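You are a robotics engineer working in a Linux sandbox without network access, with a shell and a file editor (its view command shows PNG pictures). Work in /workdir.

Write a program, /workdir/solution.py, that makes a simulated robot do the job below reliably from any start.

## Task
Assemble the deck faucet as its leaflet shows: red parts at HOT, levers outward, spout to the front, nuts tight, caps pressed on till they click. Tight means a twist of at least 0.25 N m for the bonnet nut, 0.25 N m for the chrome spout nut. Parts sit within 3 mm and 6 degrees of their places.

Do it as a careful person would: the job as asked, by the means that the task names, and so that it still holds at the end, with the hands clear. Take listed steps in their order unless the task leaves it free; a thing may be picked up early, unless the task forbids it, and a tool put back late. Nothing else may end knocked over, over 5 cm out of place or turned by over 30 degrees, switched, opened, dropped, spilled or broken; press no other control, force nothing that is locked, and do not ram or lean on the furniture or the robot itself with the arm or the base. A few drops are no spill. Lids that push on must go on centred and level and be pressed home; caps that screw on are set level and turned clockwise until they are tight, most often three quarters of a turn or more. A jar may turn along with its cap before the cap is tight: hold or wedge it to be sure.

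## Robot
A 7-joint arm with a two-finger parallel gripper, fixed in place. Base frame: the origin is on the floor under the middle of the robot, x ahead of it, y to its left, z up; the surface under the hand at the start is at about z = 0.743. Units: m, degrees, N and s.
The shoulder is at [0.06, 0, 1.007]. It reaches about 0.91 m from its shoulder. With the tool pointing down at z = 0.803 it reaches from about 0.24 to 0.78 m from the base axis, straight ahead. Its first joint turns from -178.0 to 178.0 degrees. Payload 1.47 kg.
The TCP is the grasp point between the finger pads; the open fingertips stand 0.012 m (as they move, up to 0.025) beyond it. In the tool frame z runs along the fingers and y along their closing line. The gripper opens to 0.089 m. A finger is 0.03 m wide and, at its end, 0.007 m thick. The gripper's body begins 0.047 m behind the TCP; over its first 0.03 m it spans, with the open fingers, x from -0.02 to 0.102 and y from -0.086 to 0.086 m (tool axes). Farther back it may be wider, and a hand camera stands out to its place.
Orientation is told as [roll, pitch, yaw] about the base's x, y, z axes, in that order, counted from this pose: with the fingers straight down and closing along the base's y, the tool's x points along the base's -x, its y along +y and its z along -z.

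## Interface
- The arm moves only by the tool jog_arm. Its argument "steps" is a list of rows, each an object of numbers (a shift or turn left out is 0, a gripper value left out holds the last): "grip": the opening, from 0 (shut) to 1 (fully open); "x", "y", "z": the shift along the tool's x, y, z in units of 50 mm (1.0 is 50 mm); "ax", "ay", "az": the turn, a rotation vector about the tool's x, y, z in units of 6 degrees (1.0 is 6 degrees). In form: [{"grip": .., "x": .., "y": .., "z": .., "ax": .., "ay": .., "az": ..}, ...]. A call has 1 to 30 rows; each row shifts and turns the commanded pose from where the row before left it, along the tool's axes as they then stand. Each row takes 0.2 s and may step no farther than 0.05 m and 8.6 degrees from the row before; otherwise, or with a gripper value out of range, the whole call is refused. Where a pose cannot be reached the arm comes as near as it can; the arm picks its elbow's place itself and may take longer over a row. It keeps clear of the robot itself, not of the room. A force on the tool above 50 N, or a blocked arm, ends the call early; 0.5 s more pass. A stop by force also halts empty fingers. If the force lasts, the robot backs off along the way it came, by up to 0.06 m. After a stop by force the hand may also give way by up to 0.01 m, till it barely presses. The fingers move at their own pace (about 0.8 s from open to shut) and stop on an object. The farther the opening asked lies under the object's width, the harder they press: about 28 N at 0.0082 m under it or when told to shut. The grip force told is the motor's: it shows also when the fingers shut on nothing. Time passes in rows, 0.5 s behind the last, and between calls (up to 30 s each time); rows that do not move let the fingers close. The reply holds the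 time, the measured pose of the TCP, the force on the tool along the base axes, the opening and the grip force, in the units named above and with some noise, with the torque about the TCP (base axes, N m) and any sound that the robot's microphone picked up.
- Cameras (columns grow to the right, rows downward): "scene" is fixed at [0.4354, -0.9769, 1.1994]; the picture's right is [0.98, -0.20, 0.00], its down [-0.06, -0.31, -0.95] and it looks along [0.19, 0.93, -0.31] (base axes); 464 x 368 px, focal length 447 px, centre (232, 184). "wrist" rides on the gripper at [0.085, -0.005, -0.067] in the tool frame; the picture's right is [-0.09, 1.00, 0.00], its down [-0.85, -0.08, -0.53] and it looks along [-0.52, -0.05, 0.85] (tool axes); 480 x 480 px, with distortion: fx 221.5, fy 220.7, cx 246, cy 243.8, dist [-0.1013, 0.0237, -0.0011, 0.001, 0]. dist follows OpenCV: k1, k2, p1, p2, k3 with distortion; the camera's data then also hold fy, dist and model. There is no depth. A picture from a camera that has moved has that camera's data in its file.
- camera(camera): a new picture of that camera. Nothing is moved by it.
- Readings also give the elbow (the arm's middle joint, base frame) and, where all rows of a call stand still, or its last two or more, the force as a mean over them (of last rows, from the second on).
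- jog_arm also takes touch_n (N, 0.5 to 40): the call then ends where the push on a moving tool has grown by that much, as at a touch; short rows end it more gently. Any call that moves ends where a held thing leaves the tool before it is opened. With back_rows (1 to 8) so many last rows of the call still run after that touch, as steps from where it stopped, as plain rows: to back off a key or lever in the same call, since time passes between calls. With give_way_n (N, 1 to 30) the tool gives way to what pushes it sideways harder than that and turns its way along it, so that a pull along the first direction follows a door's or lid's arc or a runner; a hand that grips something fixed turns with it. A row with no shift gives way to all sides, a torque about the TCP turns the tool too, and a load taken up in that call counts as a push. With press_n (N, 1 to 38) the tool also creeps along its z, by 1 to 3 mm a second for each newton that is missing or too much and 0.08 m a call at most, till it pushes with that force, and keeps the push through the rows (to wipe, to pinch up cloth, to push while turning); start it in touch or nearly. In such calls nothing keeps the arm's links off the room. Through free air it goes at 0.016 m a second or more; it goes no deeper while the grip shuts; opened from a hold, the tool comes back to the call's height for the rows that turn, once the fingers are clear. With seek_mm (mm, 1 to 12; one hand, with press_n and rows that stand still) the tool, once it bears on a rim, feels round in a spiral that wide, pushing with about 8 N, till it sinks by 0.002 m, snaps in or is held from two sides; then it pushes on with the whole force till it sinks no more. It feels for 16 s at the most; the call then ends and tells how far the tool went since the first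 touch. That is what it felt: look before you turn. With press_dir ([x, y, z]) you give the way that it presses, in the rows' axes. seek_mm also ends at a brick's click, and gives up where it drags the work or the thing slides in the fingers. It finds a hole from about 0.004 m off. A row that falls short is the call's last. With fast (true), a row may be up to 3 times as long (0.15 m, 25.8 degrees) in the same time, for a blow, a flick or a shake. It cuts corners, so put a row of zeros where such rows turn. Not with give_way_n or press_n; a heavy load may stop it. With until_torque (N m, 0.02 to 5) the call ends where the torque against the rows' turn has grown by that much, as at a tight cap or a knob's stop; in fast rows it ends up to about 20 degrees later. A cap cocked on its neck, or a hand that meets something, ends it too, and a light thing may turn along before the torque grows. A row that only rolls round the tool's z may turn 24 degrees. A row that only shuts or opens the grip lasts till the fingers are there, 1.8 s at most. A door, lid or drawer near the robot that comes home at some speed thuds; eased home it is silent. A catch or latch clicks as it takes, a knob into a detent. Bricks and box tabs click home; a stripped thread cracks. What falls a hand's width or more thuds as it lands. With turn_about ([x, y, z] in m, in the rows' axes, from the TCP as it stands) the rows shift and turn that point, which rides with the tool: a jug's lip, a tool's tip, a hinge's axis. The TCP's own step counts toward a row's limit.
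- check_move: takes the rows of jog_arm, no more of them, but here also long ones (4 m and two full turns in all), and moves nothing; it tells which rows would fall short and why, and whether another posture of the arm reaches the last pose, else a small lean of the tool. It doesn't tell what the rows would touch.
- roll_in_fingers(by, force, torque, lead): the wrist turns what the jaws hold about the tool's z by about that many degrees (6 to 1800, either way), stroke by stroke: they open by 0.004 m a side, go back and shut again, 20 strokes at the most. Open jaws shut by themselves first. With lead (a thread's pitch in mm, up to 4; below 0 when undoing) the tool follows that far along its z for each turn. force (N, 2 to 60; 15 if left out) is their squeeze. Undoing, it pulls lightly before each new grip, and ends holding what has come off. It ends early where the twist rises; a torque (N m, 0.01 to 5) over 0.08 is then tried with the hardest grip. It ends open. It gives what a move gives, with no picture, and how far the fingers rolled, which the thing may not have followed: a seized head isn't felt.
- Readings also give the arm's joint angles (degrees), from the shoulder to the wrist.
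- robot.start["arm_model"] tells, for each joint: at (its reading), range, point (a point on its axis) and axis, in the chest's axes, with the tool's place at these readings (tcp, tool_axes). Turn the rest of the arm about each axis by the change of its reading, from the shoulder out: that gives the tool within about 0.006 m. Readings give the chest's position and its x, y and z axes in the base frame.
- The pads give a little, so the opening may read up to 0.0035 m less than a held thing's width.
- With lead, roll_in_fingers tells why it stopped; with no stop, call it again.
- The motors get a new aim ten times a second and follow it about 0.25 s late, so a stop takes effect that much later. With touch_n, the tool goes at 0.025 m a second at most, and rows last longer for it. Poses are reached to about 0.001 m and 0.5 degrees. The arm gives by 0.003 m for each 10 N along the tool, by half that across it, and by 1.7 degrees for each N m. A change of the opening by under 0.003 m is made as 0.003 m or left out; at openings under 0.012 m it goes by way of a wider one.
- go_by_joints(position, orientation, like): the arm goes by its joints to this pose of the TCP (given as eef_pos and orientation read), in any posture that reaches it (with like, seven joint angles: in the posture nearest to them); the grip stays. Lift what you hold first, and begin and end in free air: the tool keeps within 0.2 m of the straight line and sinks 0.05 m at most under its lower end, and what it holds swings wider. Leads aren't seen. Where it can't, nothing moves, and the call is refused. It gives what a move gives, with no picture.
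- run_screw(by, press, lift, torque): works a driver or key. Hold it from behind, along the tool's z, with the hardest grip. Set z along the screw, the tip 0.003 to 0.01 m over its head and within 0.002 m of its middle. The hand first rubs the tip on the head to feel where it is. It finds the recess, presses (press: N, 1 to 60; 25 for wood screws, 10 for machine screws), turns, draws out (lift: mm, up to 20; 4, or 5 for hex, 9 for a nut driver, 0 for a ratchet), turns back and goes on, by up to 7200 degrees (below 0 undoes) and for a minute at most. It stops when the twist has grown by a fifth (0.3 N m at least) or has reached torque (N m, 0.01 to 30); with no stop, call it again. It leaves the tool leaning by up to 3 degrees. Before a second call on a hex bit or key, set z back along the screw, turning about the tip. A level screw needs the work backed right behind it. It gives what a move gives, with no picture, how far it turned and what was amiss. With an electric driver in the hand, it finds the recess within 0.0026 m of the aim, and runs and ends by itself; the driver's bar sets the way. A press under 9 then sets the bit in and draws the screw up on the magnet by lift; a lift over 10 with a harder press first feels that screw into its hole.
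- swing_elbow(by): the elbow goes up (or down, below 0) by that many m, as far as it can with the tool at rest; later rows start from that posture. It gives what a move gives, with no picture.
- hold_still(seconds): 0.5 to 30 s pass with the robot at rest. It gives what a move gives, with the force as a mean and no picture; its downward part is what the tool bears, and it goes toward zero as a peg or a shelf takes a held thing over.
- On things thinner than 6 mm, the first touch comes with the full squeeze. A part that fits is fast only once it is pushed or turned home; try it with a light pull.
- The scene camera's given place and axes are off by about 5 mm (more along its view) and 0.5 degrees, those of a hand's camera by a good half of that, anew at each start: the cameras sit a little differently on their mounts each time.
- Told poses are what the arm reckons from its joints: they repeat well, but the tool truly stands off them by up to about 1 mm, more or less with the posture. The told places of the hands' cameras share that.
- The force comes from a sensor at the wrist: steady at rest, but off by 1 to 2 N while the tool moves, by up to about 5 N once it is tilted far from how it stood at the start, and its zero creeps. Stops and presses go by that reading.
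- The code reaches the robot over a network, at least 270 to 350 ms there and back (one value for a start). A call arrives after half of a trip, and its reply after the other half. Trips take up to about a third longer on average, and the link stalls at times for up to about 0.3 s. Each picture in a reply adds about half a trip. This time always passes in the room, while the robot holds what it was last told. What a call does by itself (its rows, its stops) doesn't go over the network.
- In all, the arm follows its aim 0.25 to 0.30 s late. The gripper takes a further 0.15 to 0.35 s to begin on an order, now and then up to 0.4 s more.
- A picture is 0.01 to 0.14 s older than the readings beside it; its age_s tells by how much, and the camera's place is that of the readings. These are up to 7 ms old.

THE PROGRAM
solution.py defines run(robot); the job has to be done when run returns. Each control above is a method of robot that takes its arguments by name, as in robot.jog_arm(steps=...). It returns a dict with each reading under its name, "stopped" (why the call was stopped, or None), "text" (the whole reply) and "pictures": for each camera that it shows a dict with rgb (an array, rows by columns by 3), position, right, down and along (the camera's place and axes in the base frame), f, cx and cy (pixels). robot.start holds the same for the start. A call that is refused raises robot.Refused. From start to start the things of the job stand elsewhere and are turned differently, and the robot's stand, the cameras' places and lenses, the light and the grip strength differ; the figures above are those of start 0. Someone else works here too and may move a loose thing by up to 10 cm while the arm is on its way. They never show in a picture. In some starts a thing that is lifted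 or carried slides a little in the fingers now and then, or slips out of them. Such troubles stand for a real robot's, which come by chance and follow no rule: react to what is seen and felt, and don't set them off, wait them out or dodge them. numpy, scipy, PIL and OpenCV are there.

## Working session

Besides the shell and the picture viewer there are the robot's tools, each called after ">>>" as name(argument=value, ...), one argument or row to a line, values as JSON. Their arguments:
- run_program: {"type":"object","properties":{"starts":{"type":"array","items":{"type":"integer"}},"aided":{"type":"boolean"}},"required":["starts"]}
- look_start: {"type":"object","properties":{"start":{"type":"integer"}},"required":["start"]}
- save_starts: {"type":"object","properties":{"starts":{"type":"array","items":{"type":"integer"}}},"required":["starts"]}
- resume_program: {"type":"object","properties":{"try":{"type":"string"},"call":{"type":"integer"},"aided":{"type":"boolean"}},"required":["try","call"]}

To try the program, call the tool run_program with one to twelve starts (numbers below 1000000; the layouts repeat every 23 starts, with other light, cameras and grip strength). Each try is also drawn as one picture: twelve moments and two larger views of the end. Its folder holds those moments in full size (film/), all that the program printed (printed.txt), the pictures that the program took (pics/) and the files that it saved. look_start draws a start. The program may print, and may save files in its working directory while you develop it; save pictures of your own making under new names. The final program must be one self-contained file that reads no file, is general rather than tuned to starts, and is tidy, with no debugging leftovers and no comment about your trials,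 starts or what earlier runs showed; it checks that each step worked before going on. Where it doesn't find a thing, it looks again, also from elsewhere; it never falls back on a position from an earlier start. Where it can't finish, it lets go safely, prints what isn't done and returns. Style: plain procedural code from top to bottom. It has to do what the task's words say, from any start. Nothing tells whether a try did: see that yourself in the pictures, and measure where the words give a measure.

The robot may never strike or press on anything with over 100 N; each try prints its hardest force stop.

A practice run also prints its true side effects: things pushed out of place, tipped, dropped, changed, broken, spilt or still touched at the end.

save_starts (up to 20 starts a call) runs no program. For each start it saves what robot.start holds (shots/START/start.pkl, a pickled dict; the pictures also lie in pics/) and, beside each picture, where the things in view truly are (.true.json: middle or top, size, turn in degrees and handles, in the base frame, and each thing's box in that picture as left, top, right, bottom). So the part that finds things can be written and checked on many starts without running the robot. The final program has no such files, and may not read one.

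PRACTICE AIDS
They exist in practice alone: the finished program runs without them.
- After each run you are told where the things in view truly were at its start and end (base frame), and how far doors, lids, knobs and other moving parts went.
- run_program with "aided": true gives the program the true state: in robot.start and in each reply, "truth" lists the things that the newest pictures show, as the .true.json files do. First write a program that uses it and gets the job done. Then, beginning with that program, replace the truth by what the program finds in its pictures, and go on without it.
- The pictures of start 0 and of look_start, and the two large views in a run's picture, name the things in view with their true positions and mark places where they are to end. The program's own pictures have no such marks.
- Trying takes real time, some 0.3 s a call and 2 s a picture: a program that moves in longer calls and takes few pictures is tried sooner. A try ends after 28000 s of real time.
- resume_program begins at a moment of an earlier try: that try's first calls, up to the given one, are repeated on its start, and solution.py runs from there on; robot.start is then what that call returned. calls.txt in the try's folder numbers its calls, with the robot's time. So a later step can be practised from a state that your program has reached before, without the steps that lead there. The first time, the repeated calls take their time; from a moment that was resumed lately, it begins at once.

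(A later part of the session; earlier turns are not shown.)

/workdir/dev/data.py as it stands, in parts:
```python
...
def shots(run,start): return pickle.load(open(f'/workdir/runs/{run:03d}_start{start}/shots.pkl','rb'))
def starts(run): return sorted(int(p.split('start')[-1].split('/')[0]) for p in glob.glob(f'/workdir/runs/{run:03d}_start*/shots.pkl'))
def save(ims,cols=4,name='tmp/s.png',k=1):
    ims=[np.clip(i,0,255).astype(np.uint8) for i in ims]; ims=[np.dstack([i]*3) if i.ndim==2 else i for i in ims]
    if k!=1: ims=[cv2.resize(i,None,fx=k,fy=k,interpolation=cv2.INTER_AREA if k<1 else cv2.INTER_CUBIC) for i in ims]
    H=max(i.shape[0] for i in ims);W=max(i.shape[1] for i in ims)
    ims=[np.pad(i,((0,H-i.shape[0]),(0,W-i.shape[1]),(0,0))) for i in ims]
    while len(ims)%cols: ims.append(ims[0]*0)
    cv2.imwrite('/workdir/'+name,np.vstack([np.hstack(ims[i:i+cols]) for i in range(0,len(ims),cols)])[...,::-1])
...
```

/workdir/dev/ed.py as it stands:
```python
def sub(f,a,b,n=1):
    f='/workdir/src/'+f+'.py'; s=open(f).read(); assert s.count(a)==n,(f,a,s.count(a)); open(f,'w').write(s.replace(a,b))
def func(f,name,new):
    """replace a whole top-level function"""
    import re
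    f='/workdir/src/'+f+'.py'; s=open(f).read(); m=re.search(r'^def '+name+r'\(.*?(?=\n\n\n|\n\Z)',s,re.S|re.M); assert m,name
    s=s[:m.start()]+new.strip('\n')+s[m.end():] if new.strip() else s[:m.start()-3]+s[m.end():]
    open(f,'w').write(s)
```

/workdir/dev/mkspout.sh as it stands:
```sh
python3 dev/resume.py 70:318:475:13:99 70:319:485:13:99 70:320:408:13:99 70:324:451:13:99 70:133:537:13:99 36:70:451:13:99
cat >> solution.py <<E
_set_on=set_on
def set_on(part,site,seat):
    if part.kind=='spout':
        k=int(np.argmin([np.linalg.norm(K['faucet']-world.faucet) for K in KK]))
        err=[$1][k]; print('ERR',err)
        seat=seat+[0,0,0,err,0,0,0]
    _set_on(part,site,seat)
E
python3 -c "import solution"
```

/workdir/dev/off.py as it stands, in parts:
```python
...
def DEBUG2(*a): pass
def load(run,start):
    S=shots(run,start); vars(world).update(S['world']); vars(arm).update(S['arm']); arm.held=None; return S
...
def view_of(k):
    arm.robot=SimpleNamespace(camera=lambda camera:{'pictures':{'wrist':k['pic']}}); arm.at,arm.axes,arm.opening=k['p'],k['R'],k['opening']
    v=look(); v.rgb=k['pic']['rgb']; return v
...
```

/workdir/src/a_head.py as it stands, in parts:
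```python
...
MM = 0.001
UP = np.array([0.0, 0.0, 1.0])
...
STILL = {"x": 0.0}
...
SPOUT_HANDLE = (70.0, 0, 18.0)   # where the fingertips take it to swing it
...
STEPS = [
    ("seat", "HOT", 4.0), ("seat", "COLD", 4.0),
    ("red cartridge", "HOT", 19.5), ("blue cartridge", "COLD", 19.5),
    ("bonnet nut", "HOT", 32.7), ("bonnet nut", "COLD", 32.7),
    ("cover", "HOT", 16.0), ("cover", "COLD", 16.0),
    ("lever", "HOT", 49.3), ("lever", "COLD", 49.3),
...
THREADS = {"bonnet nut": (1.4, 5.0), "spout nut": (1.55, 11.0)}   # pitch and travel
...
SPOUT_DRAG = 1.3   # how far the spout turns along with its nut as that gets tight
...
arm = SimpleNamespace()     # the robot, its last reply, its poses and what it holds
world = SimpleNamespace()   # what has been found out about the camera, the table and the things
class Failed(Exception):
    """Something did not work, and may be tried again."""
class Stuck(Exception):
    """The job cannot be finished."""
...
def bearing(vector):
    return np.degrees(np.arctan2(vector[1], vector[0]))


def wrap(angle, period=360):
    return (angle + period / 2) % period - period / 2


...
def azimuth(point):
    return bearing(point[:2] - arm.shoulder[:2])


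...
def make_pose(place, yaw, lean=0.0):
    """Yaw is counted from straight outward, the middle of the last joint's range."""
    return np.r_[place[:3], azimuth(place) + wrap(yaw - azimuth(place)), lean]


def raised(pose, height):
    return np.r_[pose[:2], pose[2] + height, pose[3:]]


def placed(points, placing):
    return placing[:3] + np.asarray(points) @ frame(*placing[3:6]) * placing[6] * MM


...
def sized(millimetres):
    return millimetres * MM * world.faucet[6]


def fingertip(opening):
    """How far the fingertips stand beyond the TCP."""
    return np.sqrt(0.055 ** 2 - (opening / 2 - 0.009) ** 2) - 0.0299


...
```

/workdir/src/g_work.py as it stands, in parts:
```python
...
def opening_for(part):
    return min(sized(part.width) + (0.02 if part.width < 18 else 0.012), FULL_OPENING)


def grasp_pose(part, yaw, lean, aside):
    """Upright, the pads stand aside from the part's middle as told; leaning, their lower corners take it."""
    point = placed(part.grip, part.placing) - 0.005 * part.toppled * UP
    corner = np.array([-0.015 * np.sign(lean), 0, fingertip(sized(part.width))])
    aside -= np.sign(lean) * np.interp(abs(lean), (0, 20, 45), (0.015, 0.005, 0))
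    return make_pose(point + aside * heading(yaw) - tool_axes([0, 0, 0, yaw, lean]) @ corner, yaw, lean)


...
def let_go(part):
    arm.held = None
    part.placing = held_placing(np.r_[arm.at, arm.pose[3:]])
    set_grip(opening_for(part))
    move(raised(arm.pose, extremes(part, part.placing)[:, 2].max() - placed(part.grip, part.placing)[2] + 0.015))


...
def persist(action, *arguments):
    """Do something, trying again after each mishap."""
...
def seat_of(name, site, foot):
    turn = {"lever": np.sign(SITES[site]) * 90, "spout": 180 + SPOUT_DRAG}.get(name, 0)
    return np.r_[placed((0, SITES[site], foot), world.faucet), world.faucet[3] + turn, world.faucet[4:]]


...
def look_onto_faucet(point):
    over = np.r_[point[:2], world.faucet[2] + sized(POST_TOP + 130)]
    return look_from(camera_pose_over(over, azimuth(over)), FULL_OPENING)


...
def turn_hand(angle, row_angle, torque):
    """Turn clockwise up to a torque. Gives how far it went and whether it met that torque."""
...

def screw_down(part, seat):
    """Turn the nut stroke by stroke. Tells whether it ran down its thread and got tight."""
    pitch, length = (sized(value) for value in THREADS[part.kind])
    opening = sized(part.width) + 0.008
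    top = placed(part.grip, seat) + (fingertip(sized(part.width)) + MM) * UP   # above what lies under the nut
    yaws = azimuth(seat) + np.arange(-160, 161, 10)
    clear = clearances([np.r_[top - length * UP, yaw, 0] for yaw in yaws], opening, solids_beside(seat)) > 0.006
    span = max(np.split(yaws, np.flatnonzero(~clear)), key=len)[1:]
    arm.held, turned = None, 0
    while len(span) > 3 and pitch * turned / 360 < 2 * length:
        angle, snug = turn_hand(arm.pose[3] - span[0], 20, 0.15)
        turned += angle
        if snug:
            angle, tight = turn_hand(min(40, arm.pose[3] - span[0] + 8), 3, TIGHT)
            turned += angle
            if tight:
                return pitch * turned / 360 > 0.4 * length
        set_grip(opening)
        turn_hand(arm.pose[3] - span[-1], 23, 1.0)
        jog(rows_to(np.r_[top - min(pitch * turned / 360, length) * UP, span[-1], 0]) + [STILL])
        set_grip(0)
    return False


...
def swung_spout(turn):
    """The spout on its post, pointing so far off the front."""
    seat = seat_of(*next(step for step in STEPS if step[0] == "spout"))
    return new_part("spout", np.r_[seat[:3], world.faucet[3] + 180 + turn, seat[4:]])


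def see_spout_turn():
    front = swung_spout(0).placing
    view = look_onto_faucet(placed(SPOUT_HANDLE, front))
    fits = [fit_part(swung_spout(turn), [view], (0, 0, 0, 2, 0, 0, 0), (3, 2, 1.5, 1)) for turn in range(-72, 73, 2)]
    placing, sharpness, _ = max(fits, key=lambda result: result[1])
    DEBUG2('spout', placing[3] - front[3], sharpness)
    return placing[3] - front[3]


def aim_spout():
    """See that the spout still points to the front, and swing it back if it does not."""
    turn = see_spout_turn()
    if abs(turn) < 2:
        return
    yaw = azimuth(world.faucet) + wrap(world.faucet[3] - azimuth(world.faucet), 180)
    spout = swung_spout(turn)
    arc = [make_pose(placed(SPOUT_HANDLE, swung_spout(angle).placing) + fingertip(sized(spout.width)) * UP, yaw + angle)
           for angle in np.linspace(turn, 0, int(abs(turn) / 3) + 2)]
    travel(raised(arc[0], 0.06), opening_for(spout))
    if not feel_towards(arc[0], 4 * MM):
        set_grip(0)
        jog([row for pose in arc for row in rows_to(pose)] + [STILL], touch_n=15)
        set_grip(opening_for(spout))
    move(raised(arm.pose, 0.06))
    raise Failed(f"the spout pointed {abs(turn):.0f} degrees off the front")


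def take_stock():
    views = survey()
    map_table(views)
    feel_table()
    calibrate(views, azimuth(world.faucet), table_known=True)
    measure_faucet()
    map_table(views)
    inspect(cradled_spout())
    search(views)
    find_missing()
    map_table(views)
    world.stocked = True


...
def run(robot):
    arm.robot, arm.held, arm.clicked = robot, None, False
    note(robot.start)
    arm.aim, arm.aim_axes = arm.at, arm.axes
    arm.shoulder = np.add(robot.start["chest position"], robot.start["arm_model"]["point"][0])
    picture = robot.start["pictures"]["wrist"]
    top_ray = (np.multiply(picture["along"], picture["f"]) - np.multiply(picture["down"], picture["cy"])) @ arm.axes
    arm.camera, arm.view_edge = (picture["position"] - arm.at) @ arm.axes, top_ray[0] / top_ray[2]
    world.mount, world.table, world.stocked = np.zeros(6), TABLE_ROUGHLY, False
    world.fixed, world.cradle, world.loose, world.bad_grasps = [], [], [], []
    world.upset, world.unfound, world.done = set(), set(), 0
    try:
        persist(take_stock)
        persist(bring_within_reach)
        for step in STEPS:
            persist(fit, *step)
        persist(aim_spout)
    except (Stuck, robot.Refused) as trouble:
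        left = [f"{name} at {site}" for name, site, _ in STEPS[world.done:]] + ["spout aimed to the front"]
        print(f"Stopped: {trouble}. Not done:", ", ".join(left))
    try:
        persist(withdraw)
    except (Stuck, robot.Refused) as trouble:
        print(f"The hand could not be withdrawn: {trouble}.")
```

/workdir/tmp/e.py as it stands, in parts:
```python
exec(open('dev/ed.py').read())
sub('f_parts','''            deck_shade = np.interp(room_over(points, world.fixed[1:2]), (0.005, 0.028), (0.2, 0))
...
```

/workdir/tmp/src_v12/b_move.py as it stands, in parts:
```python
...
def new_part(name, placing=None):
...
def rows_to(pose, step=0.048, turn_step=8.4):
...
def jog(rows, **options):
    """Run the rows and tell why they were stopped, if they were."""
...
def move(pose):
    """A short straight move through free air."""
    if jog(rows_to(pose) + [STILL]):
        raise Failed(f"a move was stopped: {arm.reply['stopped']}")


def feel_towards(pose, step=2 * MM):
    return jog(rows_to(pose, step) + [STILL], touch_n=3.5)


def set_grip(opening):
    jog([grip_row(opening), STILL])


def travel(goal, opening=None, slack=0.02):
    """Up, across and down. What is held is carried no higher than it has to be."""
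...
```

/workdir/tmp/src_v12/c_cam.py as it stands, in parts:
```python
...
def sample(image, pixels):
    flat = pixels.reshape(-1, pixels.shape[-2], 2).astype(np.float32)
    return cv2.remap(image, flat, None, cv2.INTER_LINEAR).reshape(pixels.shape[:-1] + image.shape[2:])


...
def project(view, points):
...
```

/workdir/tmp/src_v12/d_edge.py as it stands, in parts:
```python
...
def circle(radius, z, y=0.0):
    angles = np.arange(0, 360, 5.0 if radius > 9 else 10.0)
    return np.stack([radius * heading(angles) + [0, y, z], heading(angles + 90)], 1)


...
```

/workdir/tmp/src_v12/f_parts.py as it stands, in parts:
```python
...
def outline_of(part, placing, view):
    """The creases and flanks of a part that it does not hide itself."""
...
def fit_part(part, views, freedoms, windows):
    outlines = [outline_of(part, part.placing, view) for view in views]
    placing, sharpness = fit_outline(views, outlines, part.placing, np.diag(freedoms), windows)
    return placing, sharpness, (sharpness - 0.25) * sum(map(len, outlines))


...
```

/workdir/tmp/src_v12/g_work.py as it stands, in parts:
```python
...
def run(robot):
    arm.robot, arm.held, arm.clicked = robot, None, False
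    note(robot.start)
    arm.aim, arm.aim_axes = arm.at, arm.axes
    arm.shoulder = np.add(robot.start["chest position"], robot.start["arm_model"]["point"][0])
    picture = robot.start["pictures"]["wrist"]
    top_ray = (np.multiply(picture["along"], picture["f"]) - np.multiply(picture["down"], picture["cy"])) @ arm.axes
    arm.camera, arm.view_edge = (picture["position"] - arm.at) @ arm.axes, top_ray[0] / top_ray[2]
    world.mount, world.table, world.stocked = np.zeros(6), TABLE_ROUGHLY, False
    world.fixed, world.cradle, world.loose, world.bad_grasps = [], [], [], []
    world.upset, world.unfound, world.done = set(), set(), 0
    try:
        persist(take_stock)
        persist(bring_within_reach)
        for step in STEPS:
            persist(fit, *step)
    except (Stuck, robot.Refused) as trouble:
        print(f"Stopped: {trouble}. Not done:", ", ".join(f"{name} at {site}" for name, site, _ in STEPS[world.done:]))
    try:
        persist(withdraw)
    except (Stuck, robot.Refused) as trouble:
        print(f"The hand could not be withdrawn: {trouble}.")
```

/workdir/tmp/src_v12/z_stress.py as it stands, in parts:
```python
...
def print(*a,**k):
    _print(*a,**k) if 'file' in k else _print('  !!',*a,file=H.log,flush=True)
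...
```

```bash
cd /workdir && grep -n "aim_spout\|dbg spout" runs/087_start319/log.txt | head -32 | cut -c1-300; echo; grep -n "aim_spout\|dbg spout" runs/086_start318/log.txt | head -22 | cut -c1-300; grep -n "blocked" runs/086_start318/log.txt | cut -c1-400
```

```text
77:  dbg spout {} short 39.1
80:  dbg spout {'press_n': 9} short 39.0
83:  dbg spout {'press_n': 8, 'seek_mm': 3} short -1.8
151:  dbg spout nut {} short 0.1
220:187 1574.1 aim_spout/see_spout_turn/look_onto_faucet/look_from/travel None [0.4797, -0.115, 0.9784] [-0.1, 0.3, 165.5] F [0.6, -0.6, 0.2] Tz -0.02 o 0.0888  
221:188 aim_spout/see_spout_turn/look_onto_faucet/look_from picture 42
222:  dbg spout 11.988246028180725 0.35973271018511827
223:189 1577.8 aim_spout/travel None [0.5671, -0.1474, 0.9473] [-0.2, -0.1, -173.7] F [0.4, -0.4, 0.4] Tz -0.01 o 0.0364  
224:190 1582.0 aim_spout/feel_towards None [0.5667, -0.147, 0.8856] [-0.2, -0.1, -173.7] F [0.4, -0.6, 0.6] Tz -0.01 o 0.0364  
225:191 1583.9 aim_spout/set_grip None [0.5669, -0.1479, 0.886] [-0.1, -0.1, -173.7] F [1.2, -3.3, 0.5] Tz -0.02 o 0.0163  
226:192 1586.0 aim_spout None [0.5669, -0.1424, 0.886] [0.3, 0.1, 179.8] F [0.3, -3.1, 0.4] Tz 0.76 o 0.0175 stopped in row 6: touch 
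227:193 1587.7 aim_spout/set_grip None [0.5669, -0.1423, 0.886] [0.3, 0.1, 178.8] F [0.6, -0.6, 0.5] Tz -0.02 o 0.0364  
228:194 1589.2 aim_spout/move None [0.5664, -0.1421, 0.9466] [0.3, 0.1, 178.8] F [0.4, -0.7, 0.3] Tz -0.03 o 0.0364  
231:196 1592.8 aim_spout/see_spout_turn/look_onto_faucet/look_from/travel None [0.4801, -0.114, 0.9785] [-0.2, 0.1, 164.8] F [0.7, -0.8, 0.3] Tz -0.02 o 0.0888  
232:197 aim_spout/see_spout_turn/look_onto_faucet/look_from picture 43
233:  dbg spout 7.552569768101137 0.3686331118553556
234:198 1596.7 aim_spout/travel None [0.5666, -0.1423, 0.9468] [-0.2, -0.1, -178.4] F [0.6, -0.9, 0.2] Tz -0.02 o 0.0372  
235:199 1600.8 aim_spout/feel_towards None [0.5666, -0.1421, 0.8866] [-0.2, -0.1, -178.4] F [0.5, -0.9, 0.3] Tz -0.02 o 0.0372  
236:200 1602.6 aim_spout/set_grip None [0.5666, -0.1422, 0.8868] [0.2, 0.2, -178.1] F [0.6, -1.7, 0.4] Tz 0.19 o 0.0163  
237:201 1604.7 aim_spout None [0.5671, -0.1419, 0.8867] [0.4, 0.2, 177.6] F [0.1, -2.6, 0.4] Tz 0.74 o 0.0187 stopped in row 5: touch 
238:202 1606.4 aim_spout/set_grip None [0.567, -0.1417, 0.8867] [0.6, 0.4, 176.3] F [0.5, -0.6, 0.2] Tz -0.02 o 0.0367  
239:203 1607.8 aim_spout/move None [0.5668, -0.142, 0.9476] [0.2, 0.2, 176.9] F [0.4, -0.7, 0.3] Tz -0.03 o 0.0367  
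242:205 1611.4 aim_spout/see_spout_turn/look_onto_faucet/look_from/travel None [0.4796, -0.1133, 0.9787] [0.1, -0.1, 164.7] F [0.7, -0.6, 0.3] Tz -0.03 o 0.0883  
243:206 aim_spout/see_spout_turn/look_onto_faucet/look_from picture 44
244:  dbg spout 7.5592579277353025 0.45070418520944167
245:207 1615.2 aim_spout/travel None [0.5665, -0.1425, 0.947] [0.0, 0.0, -178.1] F [0.6, -0.6, 0.3] Tz -0.02 o 0.0367  
246:208 1619.2 aim_spout/feel_towards None [0.5666, -0.1426, 0.8872] [0.0, 0.1, -178.1] F [0.5, -0.5, 0.5] Tz -0.02 o 0.0367  
247:209 1621.1 aim_spout/set_grip None [0.5667, -0.1425, 0.8875] [0.0, 0.1, -178.1] F [0.9, -0.2, 0.6] Tz -0.09 o 0.0163  
248:210 1623.5 aim_spout None [0.5674, -0.1419, 0.8875] [0.2, 0.1, 177.0] F [0.2, -1.9, 0.4] Tz 0.74 o 0.0187 stopped in row 5: touch 
249:211 1625.4 aim_spout/set_grip None [0.5674, -0.1419, 0.8876] [0.2, 0.1, 175.5] F [0.7, -0.6, 0.4] Tz -0.01 o 0.0367  
250:212 1626.9 aim_spout/move None [0.5675, -0.1413, 0.9477] [0.2, 0.1, 176.0] F [0.4, -0.5, 0.4] Tz -0.03 o 0.0367  
253:214 1630.4 aim_spout/see_spout_turn/look_onto_faucet/look_from/travel None [0.4797, -0.1142, 0.9784] [0.4, 0.2, 164.8] F [0.6, -0.4, 0.4] Tz -0.03 o 0.0888  

46:  dbg spout {} short -1.0
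99:  dbg spout nut {} short -2.8
158:133 1429.5 aim_spout/see_spout_turn/look_onto_faucet/look_from/travel None [0.4979, -0.0548, 0.9712] [0.0, 0.1, 172.8] F [0.5, 0.7, -0.4] Tz 0.0 o 0.0889  
159:134 aim_spout/see_spout_turn/look_onto_faucet/look_from picture 22
160:  dbg spout -44.56331401500913 0.35321092015680894
161:135 1433.7 aim_spout/travel None [0.6114, -0.0153, 0.9391] [-0.1, 0.1, 135.0] F [0.4, 1.0, -0.4] Tz 0.0 o 0.0367  
162:136 1437.8 aim_spout/feel_towards None [0.6114, -0.0153, 0.8792] [-0.1, 0.1, 135.0] F [0.2, 1.0, -0.2] Tz 0.0 o 0.0367  
163:137 1439.6 aim_spout/set_grip None [0.6092, -0.0179, 0.879] [0.1, -0.1, 135.9] F [-5.5, -2.8, 1.6] Tz 0.62 o 0.0176  
164:138 1441.9 aim_spout None [0.6089, -0.0183, 0.879] [-0.4, 0.3, 143.1] F [1.3, 1.9, -0.5] Tz -0.87 o 0.0194 stopped in row 7: touch 
165:139 1443.5 aim_spout/set_grip None [0.6083, -0.0186, 0.879] [-0.4, 0.3, 144.6] F [0.4, 0.7, -0.4] Tz 0.0 o 0.0367  
166:140 1445.0 aim_spout/move None [0.6087, -0.0184, 0.9398] [-0.1, 0.3, 144.1] F [0.2, 0.7, -0.4] Tz 0.0 o 0.0367  
169:142 1448.8 aim_spout/see_spout_turn/look_onto_faucet/look_from/travel None [0.4982, -0.0566, 0.9717] [0.1, 0.3, 173.4] F [0.3, 0.8, -0.4] Tz 0.0 o 0.0889  
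170:143 aim_spout/see_spout_turn/look_onto_faucet/look_from picture 23
171:  dbg spout -45.72732534625251 0.34847313855974604
172:144 1452.8 aim_spout/travel None [0.6123, -0.0135, 0.94] [-0.1, -0.3, 133.9] F [0.2, 0.7, -0.4] Tz 0.01 o 0.0367  
173:145 1457.0 aim_spout/feel_towards None [0.6121, -0.0135, 0.8793] [-0.1, -0.2, 134.0] F [0.4, 0.8, -0.3] Tz 0.0 o 0.0367  
174:146 1458.9 aim_spout/set_grip None [0.6086, -0.0173, 0.8791] [0.3, -0.5, 134.9] F [-8.5, -3.9, 2.7] Tz 0.65 o 0.018  
175:147 1461.4 aim_spout None [0.609, -0.0184, 0.8791] [-0.4, 0.4, 144.3] F [1.0, 2.4, -0.4] Tz -0.74 o 0.0205 stopped in row 8: touch 
176:148 1463.0 aim_spout/set_grip None [0.6083, -0.0189, 0.879] [-0.4, 0.4, 145.3] F [0.4, 0.6, -0.7] Tz 0.0 o 0.0364  
177:149 1464.5 aim_spout/move None [0.6083, -0.0186, 0.9395] [-0.4, 0.3, 145.3] F [0.5, 0.8, -0.5] Tz 0.0 o 0.0364  
180:151 1468.2 aim_spout/see_spout_turn/look_onto_faucet/look_from/travel None [0.4979, -0.0563, 0.972] [0.0, -0.1, 173.6] F [0.3, 0.8, -0.6] Tz 0.01 o 0.0889  
181:152 aim_spout/see_spout_turn/look_onto_faucet/look_from picture 24
61:49 1230.3 fit/fit/set_on/set_on/travel ring [0.5272, 0.0009, 0.8596] [-2.7, -13.6, -174.4] F [-1.0, -2.3, -4.0] Tz -0.03 o 0.0374 stopped in row 11: the arm was blocked (hand on something outside) TRUE [0.521, 0.002, 0.838] -124.0 tilt 48
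62:  !! Trying again: a move was stopped: stopped in row 11: the arm was blocked (hand on something outside); the commanded pose is now the measured one.
```

```bash
cd /workdir && cat dev/data.py | head -40; cat dev/off.py | head -40; sed -n 1,121p src/c_cam.py | grep -n "^def " ; grep -n "def outline_of" -A32 src/f_parts.py; grep -n "def camera_pose_over" -A16 src/*.py; grep -n "^def look" -A22 src/c_cam.py
```

```text
import glob,pickle,numpy as np,cv2,sys,time
np.set_printoptions(precision=4,suppress=True,linewidth=220)
def shots(run,start): return pickle.load(open(f'/workdir/runs/{run:03d}_start{start}/shots.pkl','rb'))
def starts(run): return sorted(int(p.split('start')[-1].split('/')[0]) for p in glob.glob(f'/workdir/runs/{run:03d}_start*/shots.pkl'))
def save(ims,cols=4,name='tmp/s.png',k=1):
    ims=[np.clip(i,0,255).astype(np.uint8) for i in ims]; ims=[np.dstack([i]*3) if i.ndim==2 else i for i in ims]
    if k!=1: ims=[cv2.resize(i,None,fx=k,fy=k,interpolation=cv2.INTER_AREA if k<1 else cv2.INTER_CUBIC) for i in ims]
    H=max(i.shape[0] for i in ims);W=max(i.shape[1] for i in ims)
    ims=[np.pad(i,((0,H-i.shape[0]),(0,W-i.shape[1]),(0,0))) for i in ims]
    while len(ims)%cols: ims.append(ims[0]*0)
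    cv2.imwrite('/workdir/'+name,np.vstack([np.hstack(ims[i:i+cols]) for i in range(0,len(ims),cols)])[...,::-1])
def label(im,t,at=(3,14),c=(0,255,0),k=0.5):
    im=np.ascontiguousarray(np.clip(im,0,255).astype(np.uint8)); cv2.putText(im,str(t),at,0,k,c,1,cv2.LINE_AA); return im
KN={'rubber valve seat':'seat','red valve cartridge':'red cartridge','blue valve cartridge':'blue cartridge','bonnet nut':'bonnet nut','chrome valve cover':'cover','faucet lever':'lever','red index button':'red button','blue index button':'blue button','white bearing ring':'ring','swing spout':'spout','chrome spout nut':'spout nut','black dome cap':'cap'}
def uu(a): return np.array([np.cos(np.radians(a)),np.sin(np.radians(a)),0])
def tpart(t):
    k=KN[t['name']]; c=np.r_[t['centre'][:2],t['foot_top_z'][0]]; y=t['yaw']
    if k=='lever': c=c-(t['size'][0]-t['size'][1])/2*uu(y)
    if k=='spout': y=y-90; c=c-(t['size'][1]-t['size'][0])/2*uu(y)
    return dict(kind=k,at=c,yaw=y,tilt=t['tilt'],size=t['size'])
def tparts(S):
    T={}
    for k in S:
        for t in k['truth'] or []:
            if t['name'] in KN: T[(t['name'],tuple(np.round(t['centre'],2)))]=tpart(t)
    return sorted(T.values(),key=lambda t:list(KN.values()).index(t['kind']))
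import sys; sys.path.insert(0,'/workdir/dev')
from data import *
exec(''.join(open('/workdir/src/%s.py'%n).read() for n in 'a_head b_move c_cam d_edge e_scene f_parts g_work'.split()))
def DEBUG(*a): pass
def DEBUG2(*a): pass
def load(run,start):
    S=shots(run,start); vars(world).update(S['world']); vars(arm).update(S['arm']); arm.held=None; return S
def ff(p): return (frame(world.faucet[3])@(np.array(p[:3])-world.faucet[:3])*1000).round(0)
def rebuild(S,call,done,name):
    """the world as it was at a call: loose parts from the truth; gives the named part's last fitted placing"""
    world.fixed=[(world.fixed[0][0],DECK)]+world.fixed[1:7]+[(world.fixed[0][0],f) for f in DECK_FEET]; world.done=done
    world.fixed+=solids_of(new_part(s[0],seat_of(*s)) for s in STEPS[:done]); world.bad_grasps=[]
    world.loose=[cradled_spout()]
    cr=np.r_[world.faucet[:3]+CRADLE_PLACE@frame(world.faucet[3]),world.faucet[3:]]; world.cradle=[(cr,b) for b in CRADLE]
    P=[c['part'] for c in S['shots'] if c['part'] and c['part'][0]==name and c['n']<=call]
    return new_part(name,P[-1][1])
def at(name,x,y,yaw,tilt,roll):
    p=resting(name,tilt,roll).placing; yaw+=world.faucet[3]
    return new_part(name,np.r_[(world.faucet[:3]+np.array([x,y,0])*MM@frame(world.faucet[3]))*[1,1,0]+p[:3]@frame(yaw),yaw,p[4:]])
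class H: pass
def view_of(k):
    arm.robot=SimpleNamespace(camera=lambda camera:{'pictures':{'wrist':k['pic']}}); arm.at,arm.axes,arm.opening=k['p'],k['R'],k['opening']
    v=look(); v.rgb=k['pic']['rgb']; return v
arm.shoulder=np.array([0.06,0,1.007]); arm.held=None
def tplacing(t):
    k=KN[t['name']]; c=np.r_[t['centre'][:2],t['centre'][2]-t['size'][2]/2]; y=t['yaw']
    if abs(c[2]-world.table)<0.0025: c[2]=world.table
    if k=='lever': c=c-sized(26.2)*heading(y)
    if k=='spout': y=y-90; c=c-sized(65.3)*heading(y)
    return np.r_[c,y,0,0,world.faucet[6]]
5:def blur(image, sigma):
9:def sample(image, pixels):
14:def peaks(score, least, gap):
19:def eye(view):
23:def project(view, points):
34:def mask_out(view, mask, corners):
38:def look():
58:def look_from(pose, opening=None):
64:def without(view, solids):
77:def median_tones(views, points):
83:def wood_mask(view):
90:def grain_mismatch(numbers, views, grains, points, seen):
96:def calibrate(views, angle, table_known=False):
34:def outline_of(part, placing, view):
35-    """The creases and flanks of a part that it does not hide itself."""
36-    camera, edges = unplaced(eye(view), placing), [creases(part)]
37-    for (r0, z0), (r1, z1) in zip(part.section, part.section[1:]):
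38-        if z1 - z0 > abs(r1 - r0) and r0 < np.hypot(*camera[:2]):
39-            spread = np.degrees(np.arccos(r0 / np.hypot(*camera[:2])))
40-            edges += [line(r0 * side + z0 * UP, r1 * side + z1 * UP)
41-                      for side in heading(bearing(camera) + np.array([-spread, spread]))]
42-    edges = np.concatenate(edges)
43-    rays = (camera - edges[:, :1]) / np.linalg.norm(camera)
44-    edges = edges[~matter(part, edges[:, :1] + rays * np.arange(1, 55, 0.7)[:, None])[0].any(1)]
45-    edges = edges[np.argsort(np.linalg.norm(edges[:, 0] - camera, axis=1))]
46-    return edges[np.unique(project(view, placed(edges[:, 0], placing)) // 3, axis=0, return_index=True)[1]]
47-
48-
49-def middle_of(part):
50-    return placed(((np.max([bar[1] for bar in part.bars] + [part.radius]) - part.radius) / 2, 0, part.height / 2),
51-                  part.placing)
52-
53-
54-def resting(name, tilt, roll):
55-    """A part that lies so with its middle over the table's origin. A level spout stands on its peg."""
56-    part = new_part(name, np.array([0, 0, 0, 0, tilt, roll, world.faucet[6]]))
57-    ground = world.table + sized(CRADLE_HEIGHT) * (name == "spout" and tilt == 0)
58-    part.placing[:3] = np.r_[-middle_of(part)[:2], ground - extremes(part, part.placing)[:, 2].min()]
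59-    return part
60-
61-
62-def render(part, placing, points, camera):
63-    """How the part stands out from the table where the camera looks through the points."""
64-    heights = np.arange(extremes(part, placing)[:, 2].max() + 4 * MM, world.table, -MM)
65-    rays = (points - camera)[..., None, :]
66-    steps = unplaced(camera + rays * ((heights - camera[2]) / rays[..., 2])[..., None], placing)
src/e_scene.py:106:def camera_pose_over(point, yaw, lean=0.0):
src/e_scene.py-107-    """The pose that puts the camera at this point."""
src/e_scene.py-108-    return make_pose(point - tool_axes([0, 0, 0, yaw, lean]) @ arm.camera, yaw, lean)
src/e_scene.py-109-
src/e_scene.py-110-
src/e_scene.py-111-def measure_faucet():
src/e_scene.py-112-    """Look from near with the hand turned both ways: what is left of the camera's error then shows twice over."""
src/e_scene.py-113-    middle = azimuth(world.faucet)
src/e_scene.py-114-    left, right = ([look_from(camera_pose_over(placed((0, y * side, POST_TOP + 130), world.faucet), middle + 90 * side))
src/e_scene.py-115-                    for y in (SITES["HOT"], 0, SITES["COLD"])] for side in (1, -1))
src/e_scene.py-116-    for _ in range(2):
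src/e_scene.py-117-        error = (fit_faucet(left, world.faucet)[0] - fit_faucet(right, world.faucet)[0])[:3] * [0.5, 0.5, 0]
src/e_scene.py-118-        world.mount[:3] -= error @ left[0].axes
src/e_scene.py-119-        world.faucet, sharpness = fit_faucet(left + right, world.faucet)
src/e_scene.py-120-    if sharpness < 0.3:
src/e_scene.py-121-        raise Failed("the faucet was not seen clearly from near")
38:def look():
39-    """A view: brightness, redness and yellowness, plain (colours) and as logarithms (tones)."""
40-    picture = arm.robot.camera(camera="wrist")["pictures"]["wrist"]
41-    rgb = blur(picture["rgb"], 0.7)
42-    mix = np.float32([[1 / 3, 1 / 3, 1 / 3], [1, -1, 0], [0.5, 0.5, -1]]).T
43-    view = SimpleNamespace(
44-        tones=np.log(rgb + 12) @ mix, colours=rgb @ mix / np.median(rgb[:len(rgb) // 2]),
45-        place=np.array(picture["position"]),
46-        axes=Rotation.from_matrix(np.c_[picture["right"], picture["down"], picture["along"]]).as_matrix(),
47-        focal=np.array([picture["f"], picture.get("fy", picture["f"])]),
48-        centre=np.array([picture["cx"], picture["cy"]]), lens=picture.get("dist", np.zeros(5)),
49-        free=np.zeros(rgb.shape[:2], np.float32))
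50-    view.free[5:int(project(view, arm.at - 0.015 * arm.axes[:, 2])[1]), 5:-5] = 1
51-    finger = np.array([(x, y, z) for x in (-16, 16) for y, z in ((-1, 1), (9, 1), (-1, -60), (35, -60))]) * MM
52-    finger += [0, arm.opening / 2, fingertip(arm.opening)]
53-    for side in (-1, 1):
54-        mask_out(view, view.free, arm.at + finger * [1, side, 1] @ arm.axes.T)
55-    return view
56-
57-
58:def look_from(pose, opening=None):
59-    untwist(70)
60-    travel(within_reach(pose, 0.008), opening)
61-    return look()
62-
63-
64-def without(view, solids):
65-    """The view without what the solids hide."""
66-    free = view.free.copy()
67-    for placing, (x0, x1, y0, y1, rounding, z0, z1) in solids:
68-        spans = np.linspace((x0, y0, z0), (x1, y1, z1), 3 if rounding else 12)
69-        corners = np.stack(np.meshgrid(*spans.T), -1).reshape(-1, 1, 3) + rounding * heading(np.arange(0, 360, 30.0))
70-        corners = placed(corners.reshape(-1, 3), placing)
71-        corners = corners[(corners - view.place) @ view.axes[:, 2] > 0.01]
72-        if len(corners):
73-            mask_out(view, free, corners)
74-    return SimpleNamespace(**{**vars(view), "free": free})
75-
76-
77-def median_tones(views, points):
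78-    return np.median(np.concatenate([
79-        sample(view.tones, project(view, points))[sample(view.free, project(view, points)) > 0.9]
80-        for view in views]), axis=0)
```

```bash
cd /workdir && cat > dev/spv.py <<'E'
import sys; sys.path.insert(0,'/workdir/dev')
from off import *
import off
ims=[]
for a in sys.argv[1:]:
    run,start,*idx=map(int,a.split(':'))
    S=load(run,start)
    K=[k for k in S['shots'] if 'see_spout_turn' in k['tag']]
    for i in (idx or range(len(K))):
        k=K[i]; v=view_of(k)
        off.look_onto_faucet=lambda p:v
        front=swung_spout(0).placing
        fits=[fit_part(swung_spout(t),[v],(0,0,0,2,0,0,0),(3,2,1.5,1)) for t in range(-72,73,2)]
        fits.sort(key=lambda f:-f[1]); best=fits[0]
        second=[f for f in fits if abs(f[0][3]-best[0][3])>1][0]
        far=[f for f in fits if abs(f[0][3]-best[0][3])>12][0]
        T=[t for t in k['truth'] if t['name']=='swing spout']
        tr=wrap(bearing(np.array(T[0]['centre'])-front[:3])-front[3]) if T else np.nan
        print(run,start,i,'true %.1f (%s)'%(tr,T and round(wrap(T[0]['yaw']-90-front[3]))),' '.join('%.1f q%.2f'%(f[0][3]-front[3],f[1]) for f in (best,second,far)))
        im=cv2.resize(v.rgb,None,fx=2,fy=2,interpolation=cv2.INTER_CUBIC); raw=im.copy()
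        P=project(v,placed(outline_of(swung_spout(0),best[0],v)[:,0],best[0]))
        for p in P: cv2.circle(im,tuple(np.int32(p*2+0.5)),1,(255,0,0),-1)
        c=np.int32(P.mean(0)*2).clip(220,740)
        ims+=[x[c[1]-220:c[1]+220,c[0]-220:c[0]+220] for x in (raw,im)]
save(ims[:8],4)
E
python3 dev/spv.py 86:318:0:2 87:319:0:2
```

```text
86 318 0 true -41.7 (-42) -44.6 q0.35 -47.1 q0.35 -68.3 q0.28
86 318 2 true -41.7 (-43) -43.3 q0.35 -46.8 q0.33 -68.1 q0.26
87 319 0 true 12.9 (13) 12.0 q0.36 14.8 q0.27 24.8 q0.20
87 319 2 true 7.8 (8) 7.6 q0.45 14.5 q0.34 72.1 q0.33
```

View /workdir/tmp/s.png

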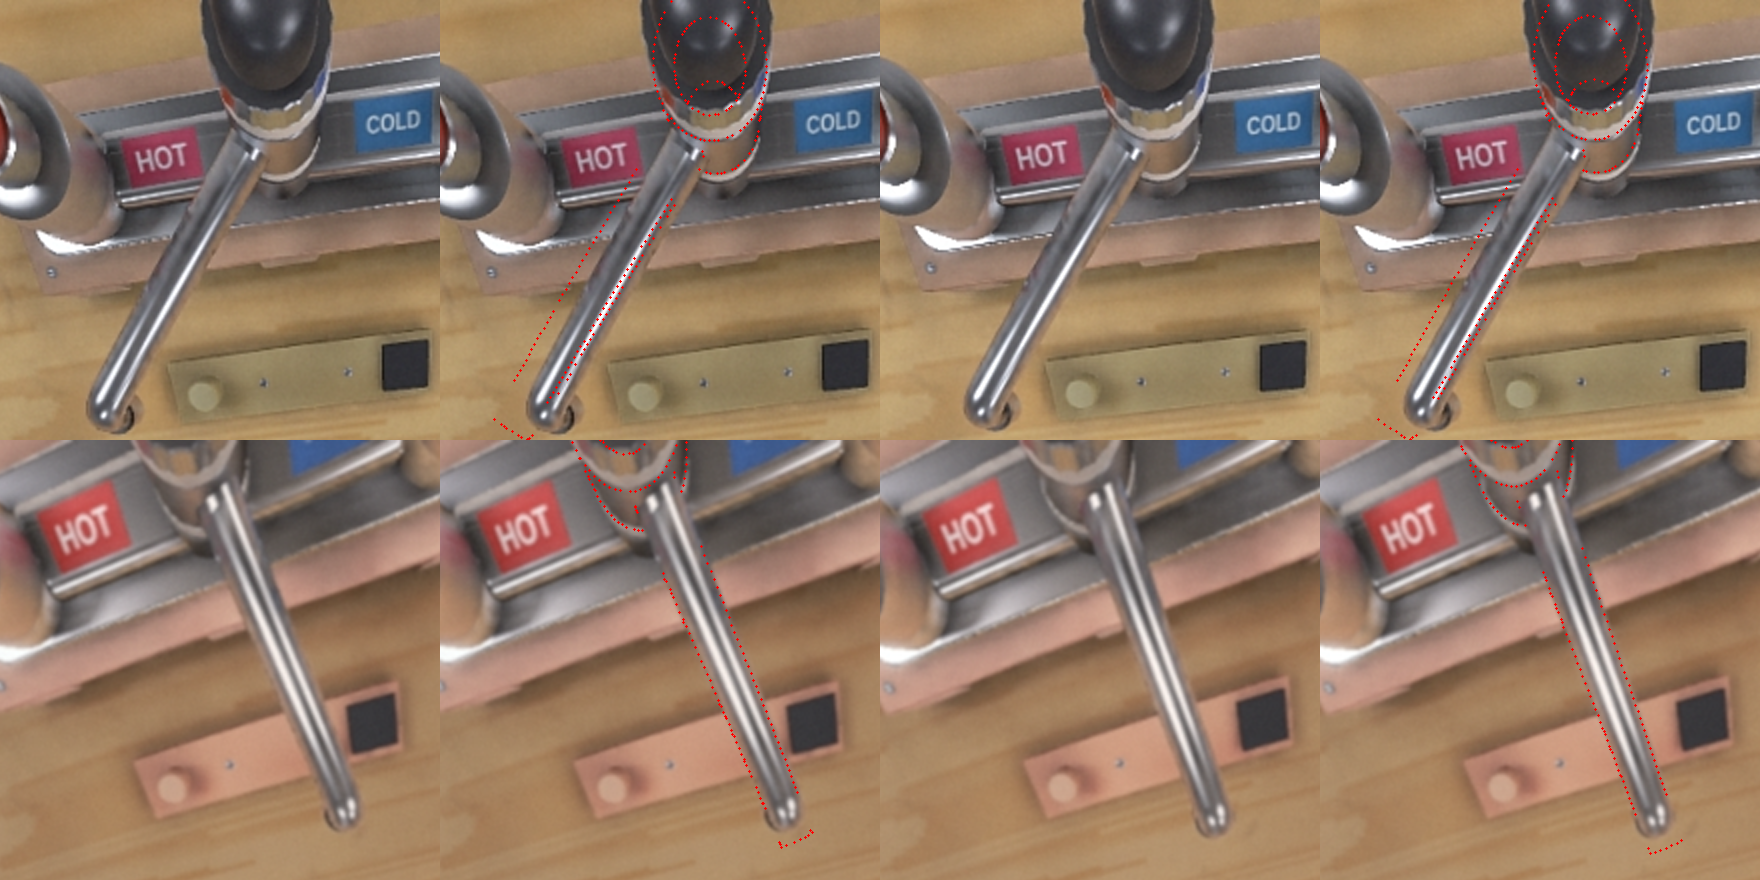

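```bash
cd /workdir && python3 - <<'E'
exec(open('dev/ed.py').read())
func('g_work','swung_spout','''
def post_seat(name):
    return seat_of(*next(step for step in STEPS if step[0] == name))


def swung(turn):
    """The spout's placing on the post when it points so far off the front."""
    return post_seat("spout") + [0, 0, 0, turn - SPOUT_DRAG, 0, 0, 0]
''')
func('g_work','see_spout_turn','''
def see_spout_turn():
    """Seen from above, the tube is a strip that is greyer than the table on both its sides."""
    view = look_onto_faucet(placed(SPOUT_HANDLE, swung(0)))
    strips = [[(x, y + side, 24 + x / 7) for x in range(60, 126, 3) for y in range(-6, 7, 2)] for side in (0, -16, 16)]
    turns = np.arange(-60, 60.1, 0.5)
    yellowness = sample(view.tones, project(view, np.array([placed(strips, swung(turn)) for turn in turns])))[..., 2]
    contrasts = (yellowness[:, 1:] - yellowness[:, :1]).mean(-1).min(1)
    DEBUG2('spout', turns[contrasts.argmax()], contrasts.max())
    if contrasts.max() < 0.1:
        raise Failed("the spout is not seen in front of its post")
    return turns[contrasts.argmax()]


def grip_in_place(part, pose):
    travel(raised(pose, 0.05), opening_for(part))
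    if feel_towards(pose, 3 * MM):
        raise Failed(f"the fingers met something over the {part.name}")
    set_grip(0)


def leave_in_place(part):
    set_grip(opening_for(part))
    move(raised(arm.pose, 0.05))


def swing_spout():
    spout, turn = new_part("spout"), see_spout_turn()
    yaw = azimuth(world.faucet) + wrap(world.faucet[3] - azimuth(world.faucet), 180)
    arc = [make_pose(placed(SPOUT_HANDLE, swung(angle)) + fingertip(sized(spout.width)) * UP, yaw + angle)
           for angle in np.linspace(turn, SPOUT_DRAG, int(abs(turn)) + 2)]
    grip_in_place(spout, arc[0])
    jog([row for pose in arc for row in rows_to(pose)] + [STILL], touch_n=10)
    leave_in_place(spout)


def work_spout_nut(tighten):
    """Ease the nut that clamps the spout by a quarter turn, or tighten it again."""
    seat, (pitch, length) = post_seat("spout nut"), THREADS["spout nut"]
    nut = new_part("spout nut", raised(seat, MM - sized(length)))
    grip_in_place(nut, grasp_pose(nut, azimuth(seat) + (90 if tighten else -45), 0, 0))
    worked = screw_down(nut, seat, 360 * length / pitch) if tighten else not turn_hand(-90, 6, 1.0)[1]
    leave_in_place(nut)
    if not worked:
        raise Stuck(f"the spout nut could not be {'tightened again' if tighten else 'eased'}")
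''')
func('g_work','aim_spout','''
def aim_spout():
    """The spout may have been swung since it was set on."""
    for _ in range(4):
        turn = persist(see_spout_turn)
        if abs(turn) < 4:
            return
        print(f"Trying again: the spout points {abs(turn):.0f} degrees off the front.")
        persist(work_spout_nut, False)
        persist(swing_spout)
        persist(work_spout_nut, True)
    raise Stuck("the spout does not stay at the front")
''')
sub('g_work','def screw_down(part, seat):','def screw_down(part, seat, turned=0):')
sub('g_work','    arm.held, turned = None, 0\n','    arm.held = None\n')
sub('g_work','''            persist(fit, *step)
        persist(aim_spout)
''','''            persist(fit, *step)
            if step[0] == "spout nut":
                aim_spout()
''')
sub('g_work','''        left = [f"{name} at {site}" for name, site, _ in STEPS[world.done:]] + ["spout aimed to the front"]
        print(f"Stopped: {trouble}. Not done:", ", ".join(left))
''','''        print(f"Stopped: {trouble}. Not done:", ", ".join(f"{name} at {site}" for name, site, _ in STEPS[world.done:]))
''')
E
sed -n 5,33p src/c_cam.py
cat > dev/spv.py <<'E'
import sys; sys.path.insert(0,'/workdir/dev')
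from off import *
import off
def D(*a):
    f=sys._getframe(1).f_locals; t,c=f['turns'],f['contrasts']; b=c.argmax()
    far=abs(t-t[b])>10
    print('   seen %.1f c %.2f  other %.2f at %.0f'%(t[b],c[b],c[far].max(),t[far][c[far].argmax()]))
off.DEBUG2=D
for a in sys.argv[1:]:
  run,*rest=map(int,a.split(':'))
  for start in starts(run):
    S=load(run,start)
    K=[k for k in S['shots'] if 'see_spout_turn' in k['tag']]
    for i in (rest or range(len(K))):
        k=K[i]; v=view_of(k)
        off.look_onto_faucet=lambda p:v
        front=swung(0)
        T=[t for t in k['truth'] if t['name']=='swing spout']
        tr=wrap(bearing(np.array(T[0]['centre'])-front[:3])-front[3]) if T else np.nan
        print(run,start,i,'true %.1f (%s)'%(tr,T and round(wrap(T[0]['yaw']-90-front[3]))),end='')
        try: see_spout_turn()
        except Failed as e: print(e)
E
python3 dev/spv.py 86:0:2:5 87:0:2:8
```

```text
def blur(image, sigma):
    return cv2.GaussianBlur(np.float32(image), (0, 0), sigma)


def sample(image, pixels):
    flat = pixels.reshape(-1, pixels.shape[-2], 2).astype(np.float32)
    return cv2.remap(image, flat, None, cv2.INTER_LINEAR).reshape(pixels.shape[:-1] + image.shape[2:])


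def peaks(score, least, gap):
    found = np.argwhere((score > least) & (score >= cv2.dilate(score, np.ones((gap, gap)))))
    return sorted(map(tuple, found), key=lambda cell: -score[cell])


def eye(view):
    return view.place + view.axes @ world.mount[:3]


def project(view, points):
    axes = view.axes @ cv2.Rodrigues(world.mount[3:])[0]
    x, y, z = np.moveaxis((points - eye(view)) @ axes, -1, 0)
    z = np.maximum(z, 0.3 * np.hypot(x, y) + 1e-6)
    x, y = x / z, y / z
    k1, k2, p1, p2, k3 = view.lens
    r2 = np.minimum(x * x + y * y, 1.7 * np.sum((view.centre / view.focal) ** 2))   # the model holds in the picture
    gain = 1 + r2 * (k1 + r2 * (k2 + r2 * k3)) + 2 * p1 * y + 2 * p2 * x
    return np.stack([x * gain + p2 * r2, y * gain + p1 * r2], -1) * view.focal + view.centre


86 318 0 true -41.7 (-42)   seen -41.0 c 0.28  other 0.10 at 22
86 318 2 true -41.7 (-43)   seen -40.5 c 0.28  other 0.10 at 22
86 318 5 true -41.7 (-42)   seen -40.5 c 0.28  other 0.10 at 22
87 319 0 true 12.9 (13)   seen 12.0 c 0.22  other 0.04 at -60
87 319 2 true 7.8 (8)   seen 7.5 c 0.27  other 0.04 at -60
87 319 8 true 6.9 (7)   seen 6.5 c 0.29  other 0.04 at -60
```

```bash
cd /workdir && bash dev/mkspout.sh "-30,12,-6,35,0,-20" && cat > tmp/w.py <<'E'
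import sys; sys.path.insert(0,'/workdir/dev')
from data import *
import glob
out={}
for p in sorted(glob.glob('/workdir/runs/0[3-7]*/shots.pkl')):
    s=int(p.split('start')[-1].split('/')[0])
    if s in out: continue
    try: W=pickle.load(open(p,'rb'))['world']
    except Exception: continue
    if 'wood' in W and 'paper' in W and np.shape(W['wood'])==(3,): out[s]=W['wood']-W['paper']
A=np.array(list(out.values())); print(len(A)); print(np.percentile(A,[0,5,50,95,100],axis=0))
print(sorted((round(float(v[2]),2),s) for s,v in out.items())[:10]); print({s:out[s][2].round(2) for s in (318,319,320,324,133,70) if s in out})
E
python3 tmp/w.py
```

```text
62
[[-0.3627  0.0396  0.1318]
 [-0.2848  0.0584  0.1487]
 [-0.1113  0.1078  0.2401]
 [ 0.0002  0.163   0.3752]
 [ 0.0568  0.1907  0.3878]]
[(0.13, 65), (0.13, 162), (0.14, 82), (0.15, 86), (0.15, 133), (0.15, 308), (0.17, 63), (0.17, 68), (0.18, 70), (0.18, 75)]
{318: np.float32(0.38), 319: np.float32(0.31), 320: np.float32(0.19), 324: np.float32(0.22), 133: np.float32(0.15), 70: np.float32(0.18)}
```

>>> resume_program(
  try="070_start318",
  call=475,
  aided=true,
)

```text
start 318: the program ran to its end; ended at 1470 s after 147 calls; force stops 0; side effects: none; picture: runs/088_start318/film.png
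truly, at the start (base frame, m): rubber valve seat middle [0.578, 0.119, 0.749], turned -106.0 degrees; red valve cartridge middle [0.724, 0.248, 0.769], turned -89.0 degrees; chrome valve cover middle [0.754, 0.139, 0.758], turned -92.0 degrees; faucet lever middle [0.66, 0.341, 0.749], turned -28.0 degrees; white bearing ring middle [0.477, 0.07, 0.745], turned -135.0 degrees; rubber valve seat middle [0.514, -0.297, 0.749], turned -101.0 degrees; blue valve cartridge middle [0.671, -0.252, 0.769], turned -127.0 degrees; chrome valve cover middle [0.834, -0.308, 0.758], turned -115.0 degrees; faucet lever middle [0.586, -0.426, 0.749], turned 27.0 degrees; white bearing ring middle [0.501, -0.23, 0.745], turned -95.0 degrees; swing spout middle [0.538, -0.063, 0.778], turned -5.0 degrees; bonnet nut middle [0.65, 0.123, 0.749], turned -85.0 degrees; red index button middle [0.434, -0.308, 0.747], turned -119.0 degrees; bonnet nut middle [0.623, -0.364, 0.749], turned -72.0 degrees; blue index button middle [0.462, 0.176, 0.747], turned -97.0 degrees; chrome spout nut middle [0.844, 0.186, 0.747], turned -111.0 degrees
truly, at the end (base frame, m): chrome valve cover middle [0.666, 0.04, 0.835], turned -106.0 degrees; faucet lever middle [0.666, 0.067, 0.862], turned 89.0 degrees; white bearing ring middle [0.665, -0.067, 0.875], turned -125.0 degrees; chrome valve cover middle [0.664, -0.173, 0.835], turned -93.0 degrees; faucet lever middle [0.663, -0.201, 0.862], turned -91.0 degrees; white bearing ring middle [0.664, -0.067, 0.831], turned -73.0 degrees; swing spout middle [0.595, -0.067, 0.859], turned -90.0 degrees; red index button middle [0.665, 0.04, 0.877], turned -78.0 degrees; blue index button middle [0.664, -0.173, 0.877], turned -122.0 degrees; chrome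 spout nut middle [0.664, -0.067, 0.885], turned 177.0 degrees; black dome cap middle [0.664, -0.067, 0.901], turned -101.0 degrees; faucet leaflet middle [0.9, -0.048, 0.864], turned -92.0 degrees
33 ERR -30
100 the spout points 22 degrees off the front.
```

>>> resume_program(
  try="070_start319",
  call=485,
  aided=true,
)

```text
start 319: the program ran to its end; ended at 1522 s after 158 calls; force stops 0; side effects: none; picture: runs/089_start319/film.png
truly, at the start (base frame, m): rubber valve seat middle [0.592, 0.088, 0.758], turned -84.0 degrees; red valve cartridge middle [0.635, -0.32, 0.777], turned -78.0 degrees; chrome valve cover middle [0.723, 0.012, 0.766], turned -75.0 degrees; faucet lever middle [0.605, 0.244, 0.758], turned -21.0 degrees; white bearing ring middle [0.511, 0.04, 0.754], turned -57.0 degrees; rubber valve seat middle [0.537, -0.356, 0.758], turned -75.0 degrees; blue valve cartridge middle [0.652, 0.198, 0.777], turned -113.0 degrees; chrome valve cover middle [0.724, -0.419, 0.766], turned -145.0 degrees; faucet lever middle [0.627, -0.516, 0.758], turned -17.0 degrees; white bearing ring middle [0.449, -0.315, 0.754], turned -97.0 degrees; swing spout middle [0.52, -0.126, 0.786], turned -6.0 degrees; bonnet nut middle [0.646, 0.091, 0.757], turned -87.0 degrees; red index button middle [0.715, 0.134, 0.756], turned -60.0 degrees; bonnet nut middle [0.617, -0.408, 0.757], turned -117.0 degrees; blue index button middle [0.495, 0.101, 0.756], turned -99.0 degrees; chrome spout nut middle [0.535, -0.462, 0.756], turned -76.0 degrees
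truly, at the end (base frame, m): chrome valve cover middle [0.65, -0.036, 0.843], turned -111.0 degrees; faucet lever middle [0.652, -0.009, 0.869], turned 84.0 degrees; white bearing ring middle [0.639, -0.139, 0.839], turned -70.0 degrees; chrome valve cover middle [0.629, -0.244, 0.843], turned -119.0 degrees; faucet lever middle [0.626, -0.27, 0.869], turned -96.0 degrees; white bearing ring middle [0.64, -0.14, 0.882], turned -68.0 degrees; swing spout middle [0.571, -0.134, 0.867], turned -95.0 degrees; red index button middle [0.649, -0.036, 0.884], turned -75.0 degrees; blue index button middle [0.629, -0.243, 0.884], turned -112.0 degrees; chrome spout nut middle [0.639, -0.139, 0.892], turned 142.0 degrees; black dome cap middle [0.639, -0.139, 0.907], turned -53.0 degrees; faucet leaflet middle [0.867, -0.126, 0.887], turned -95.0 degrees
33 ERR 12
110 the spout points 12 degrees off the front.
```

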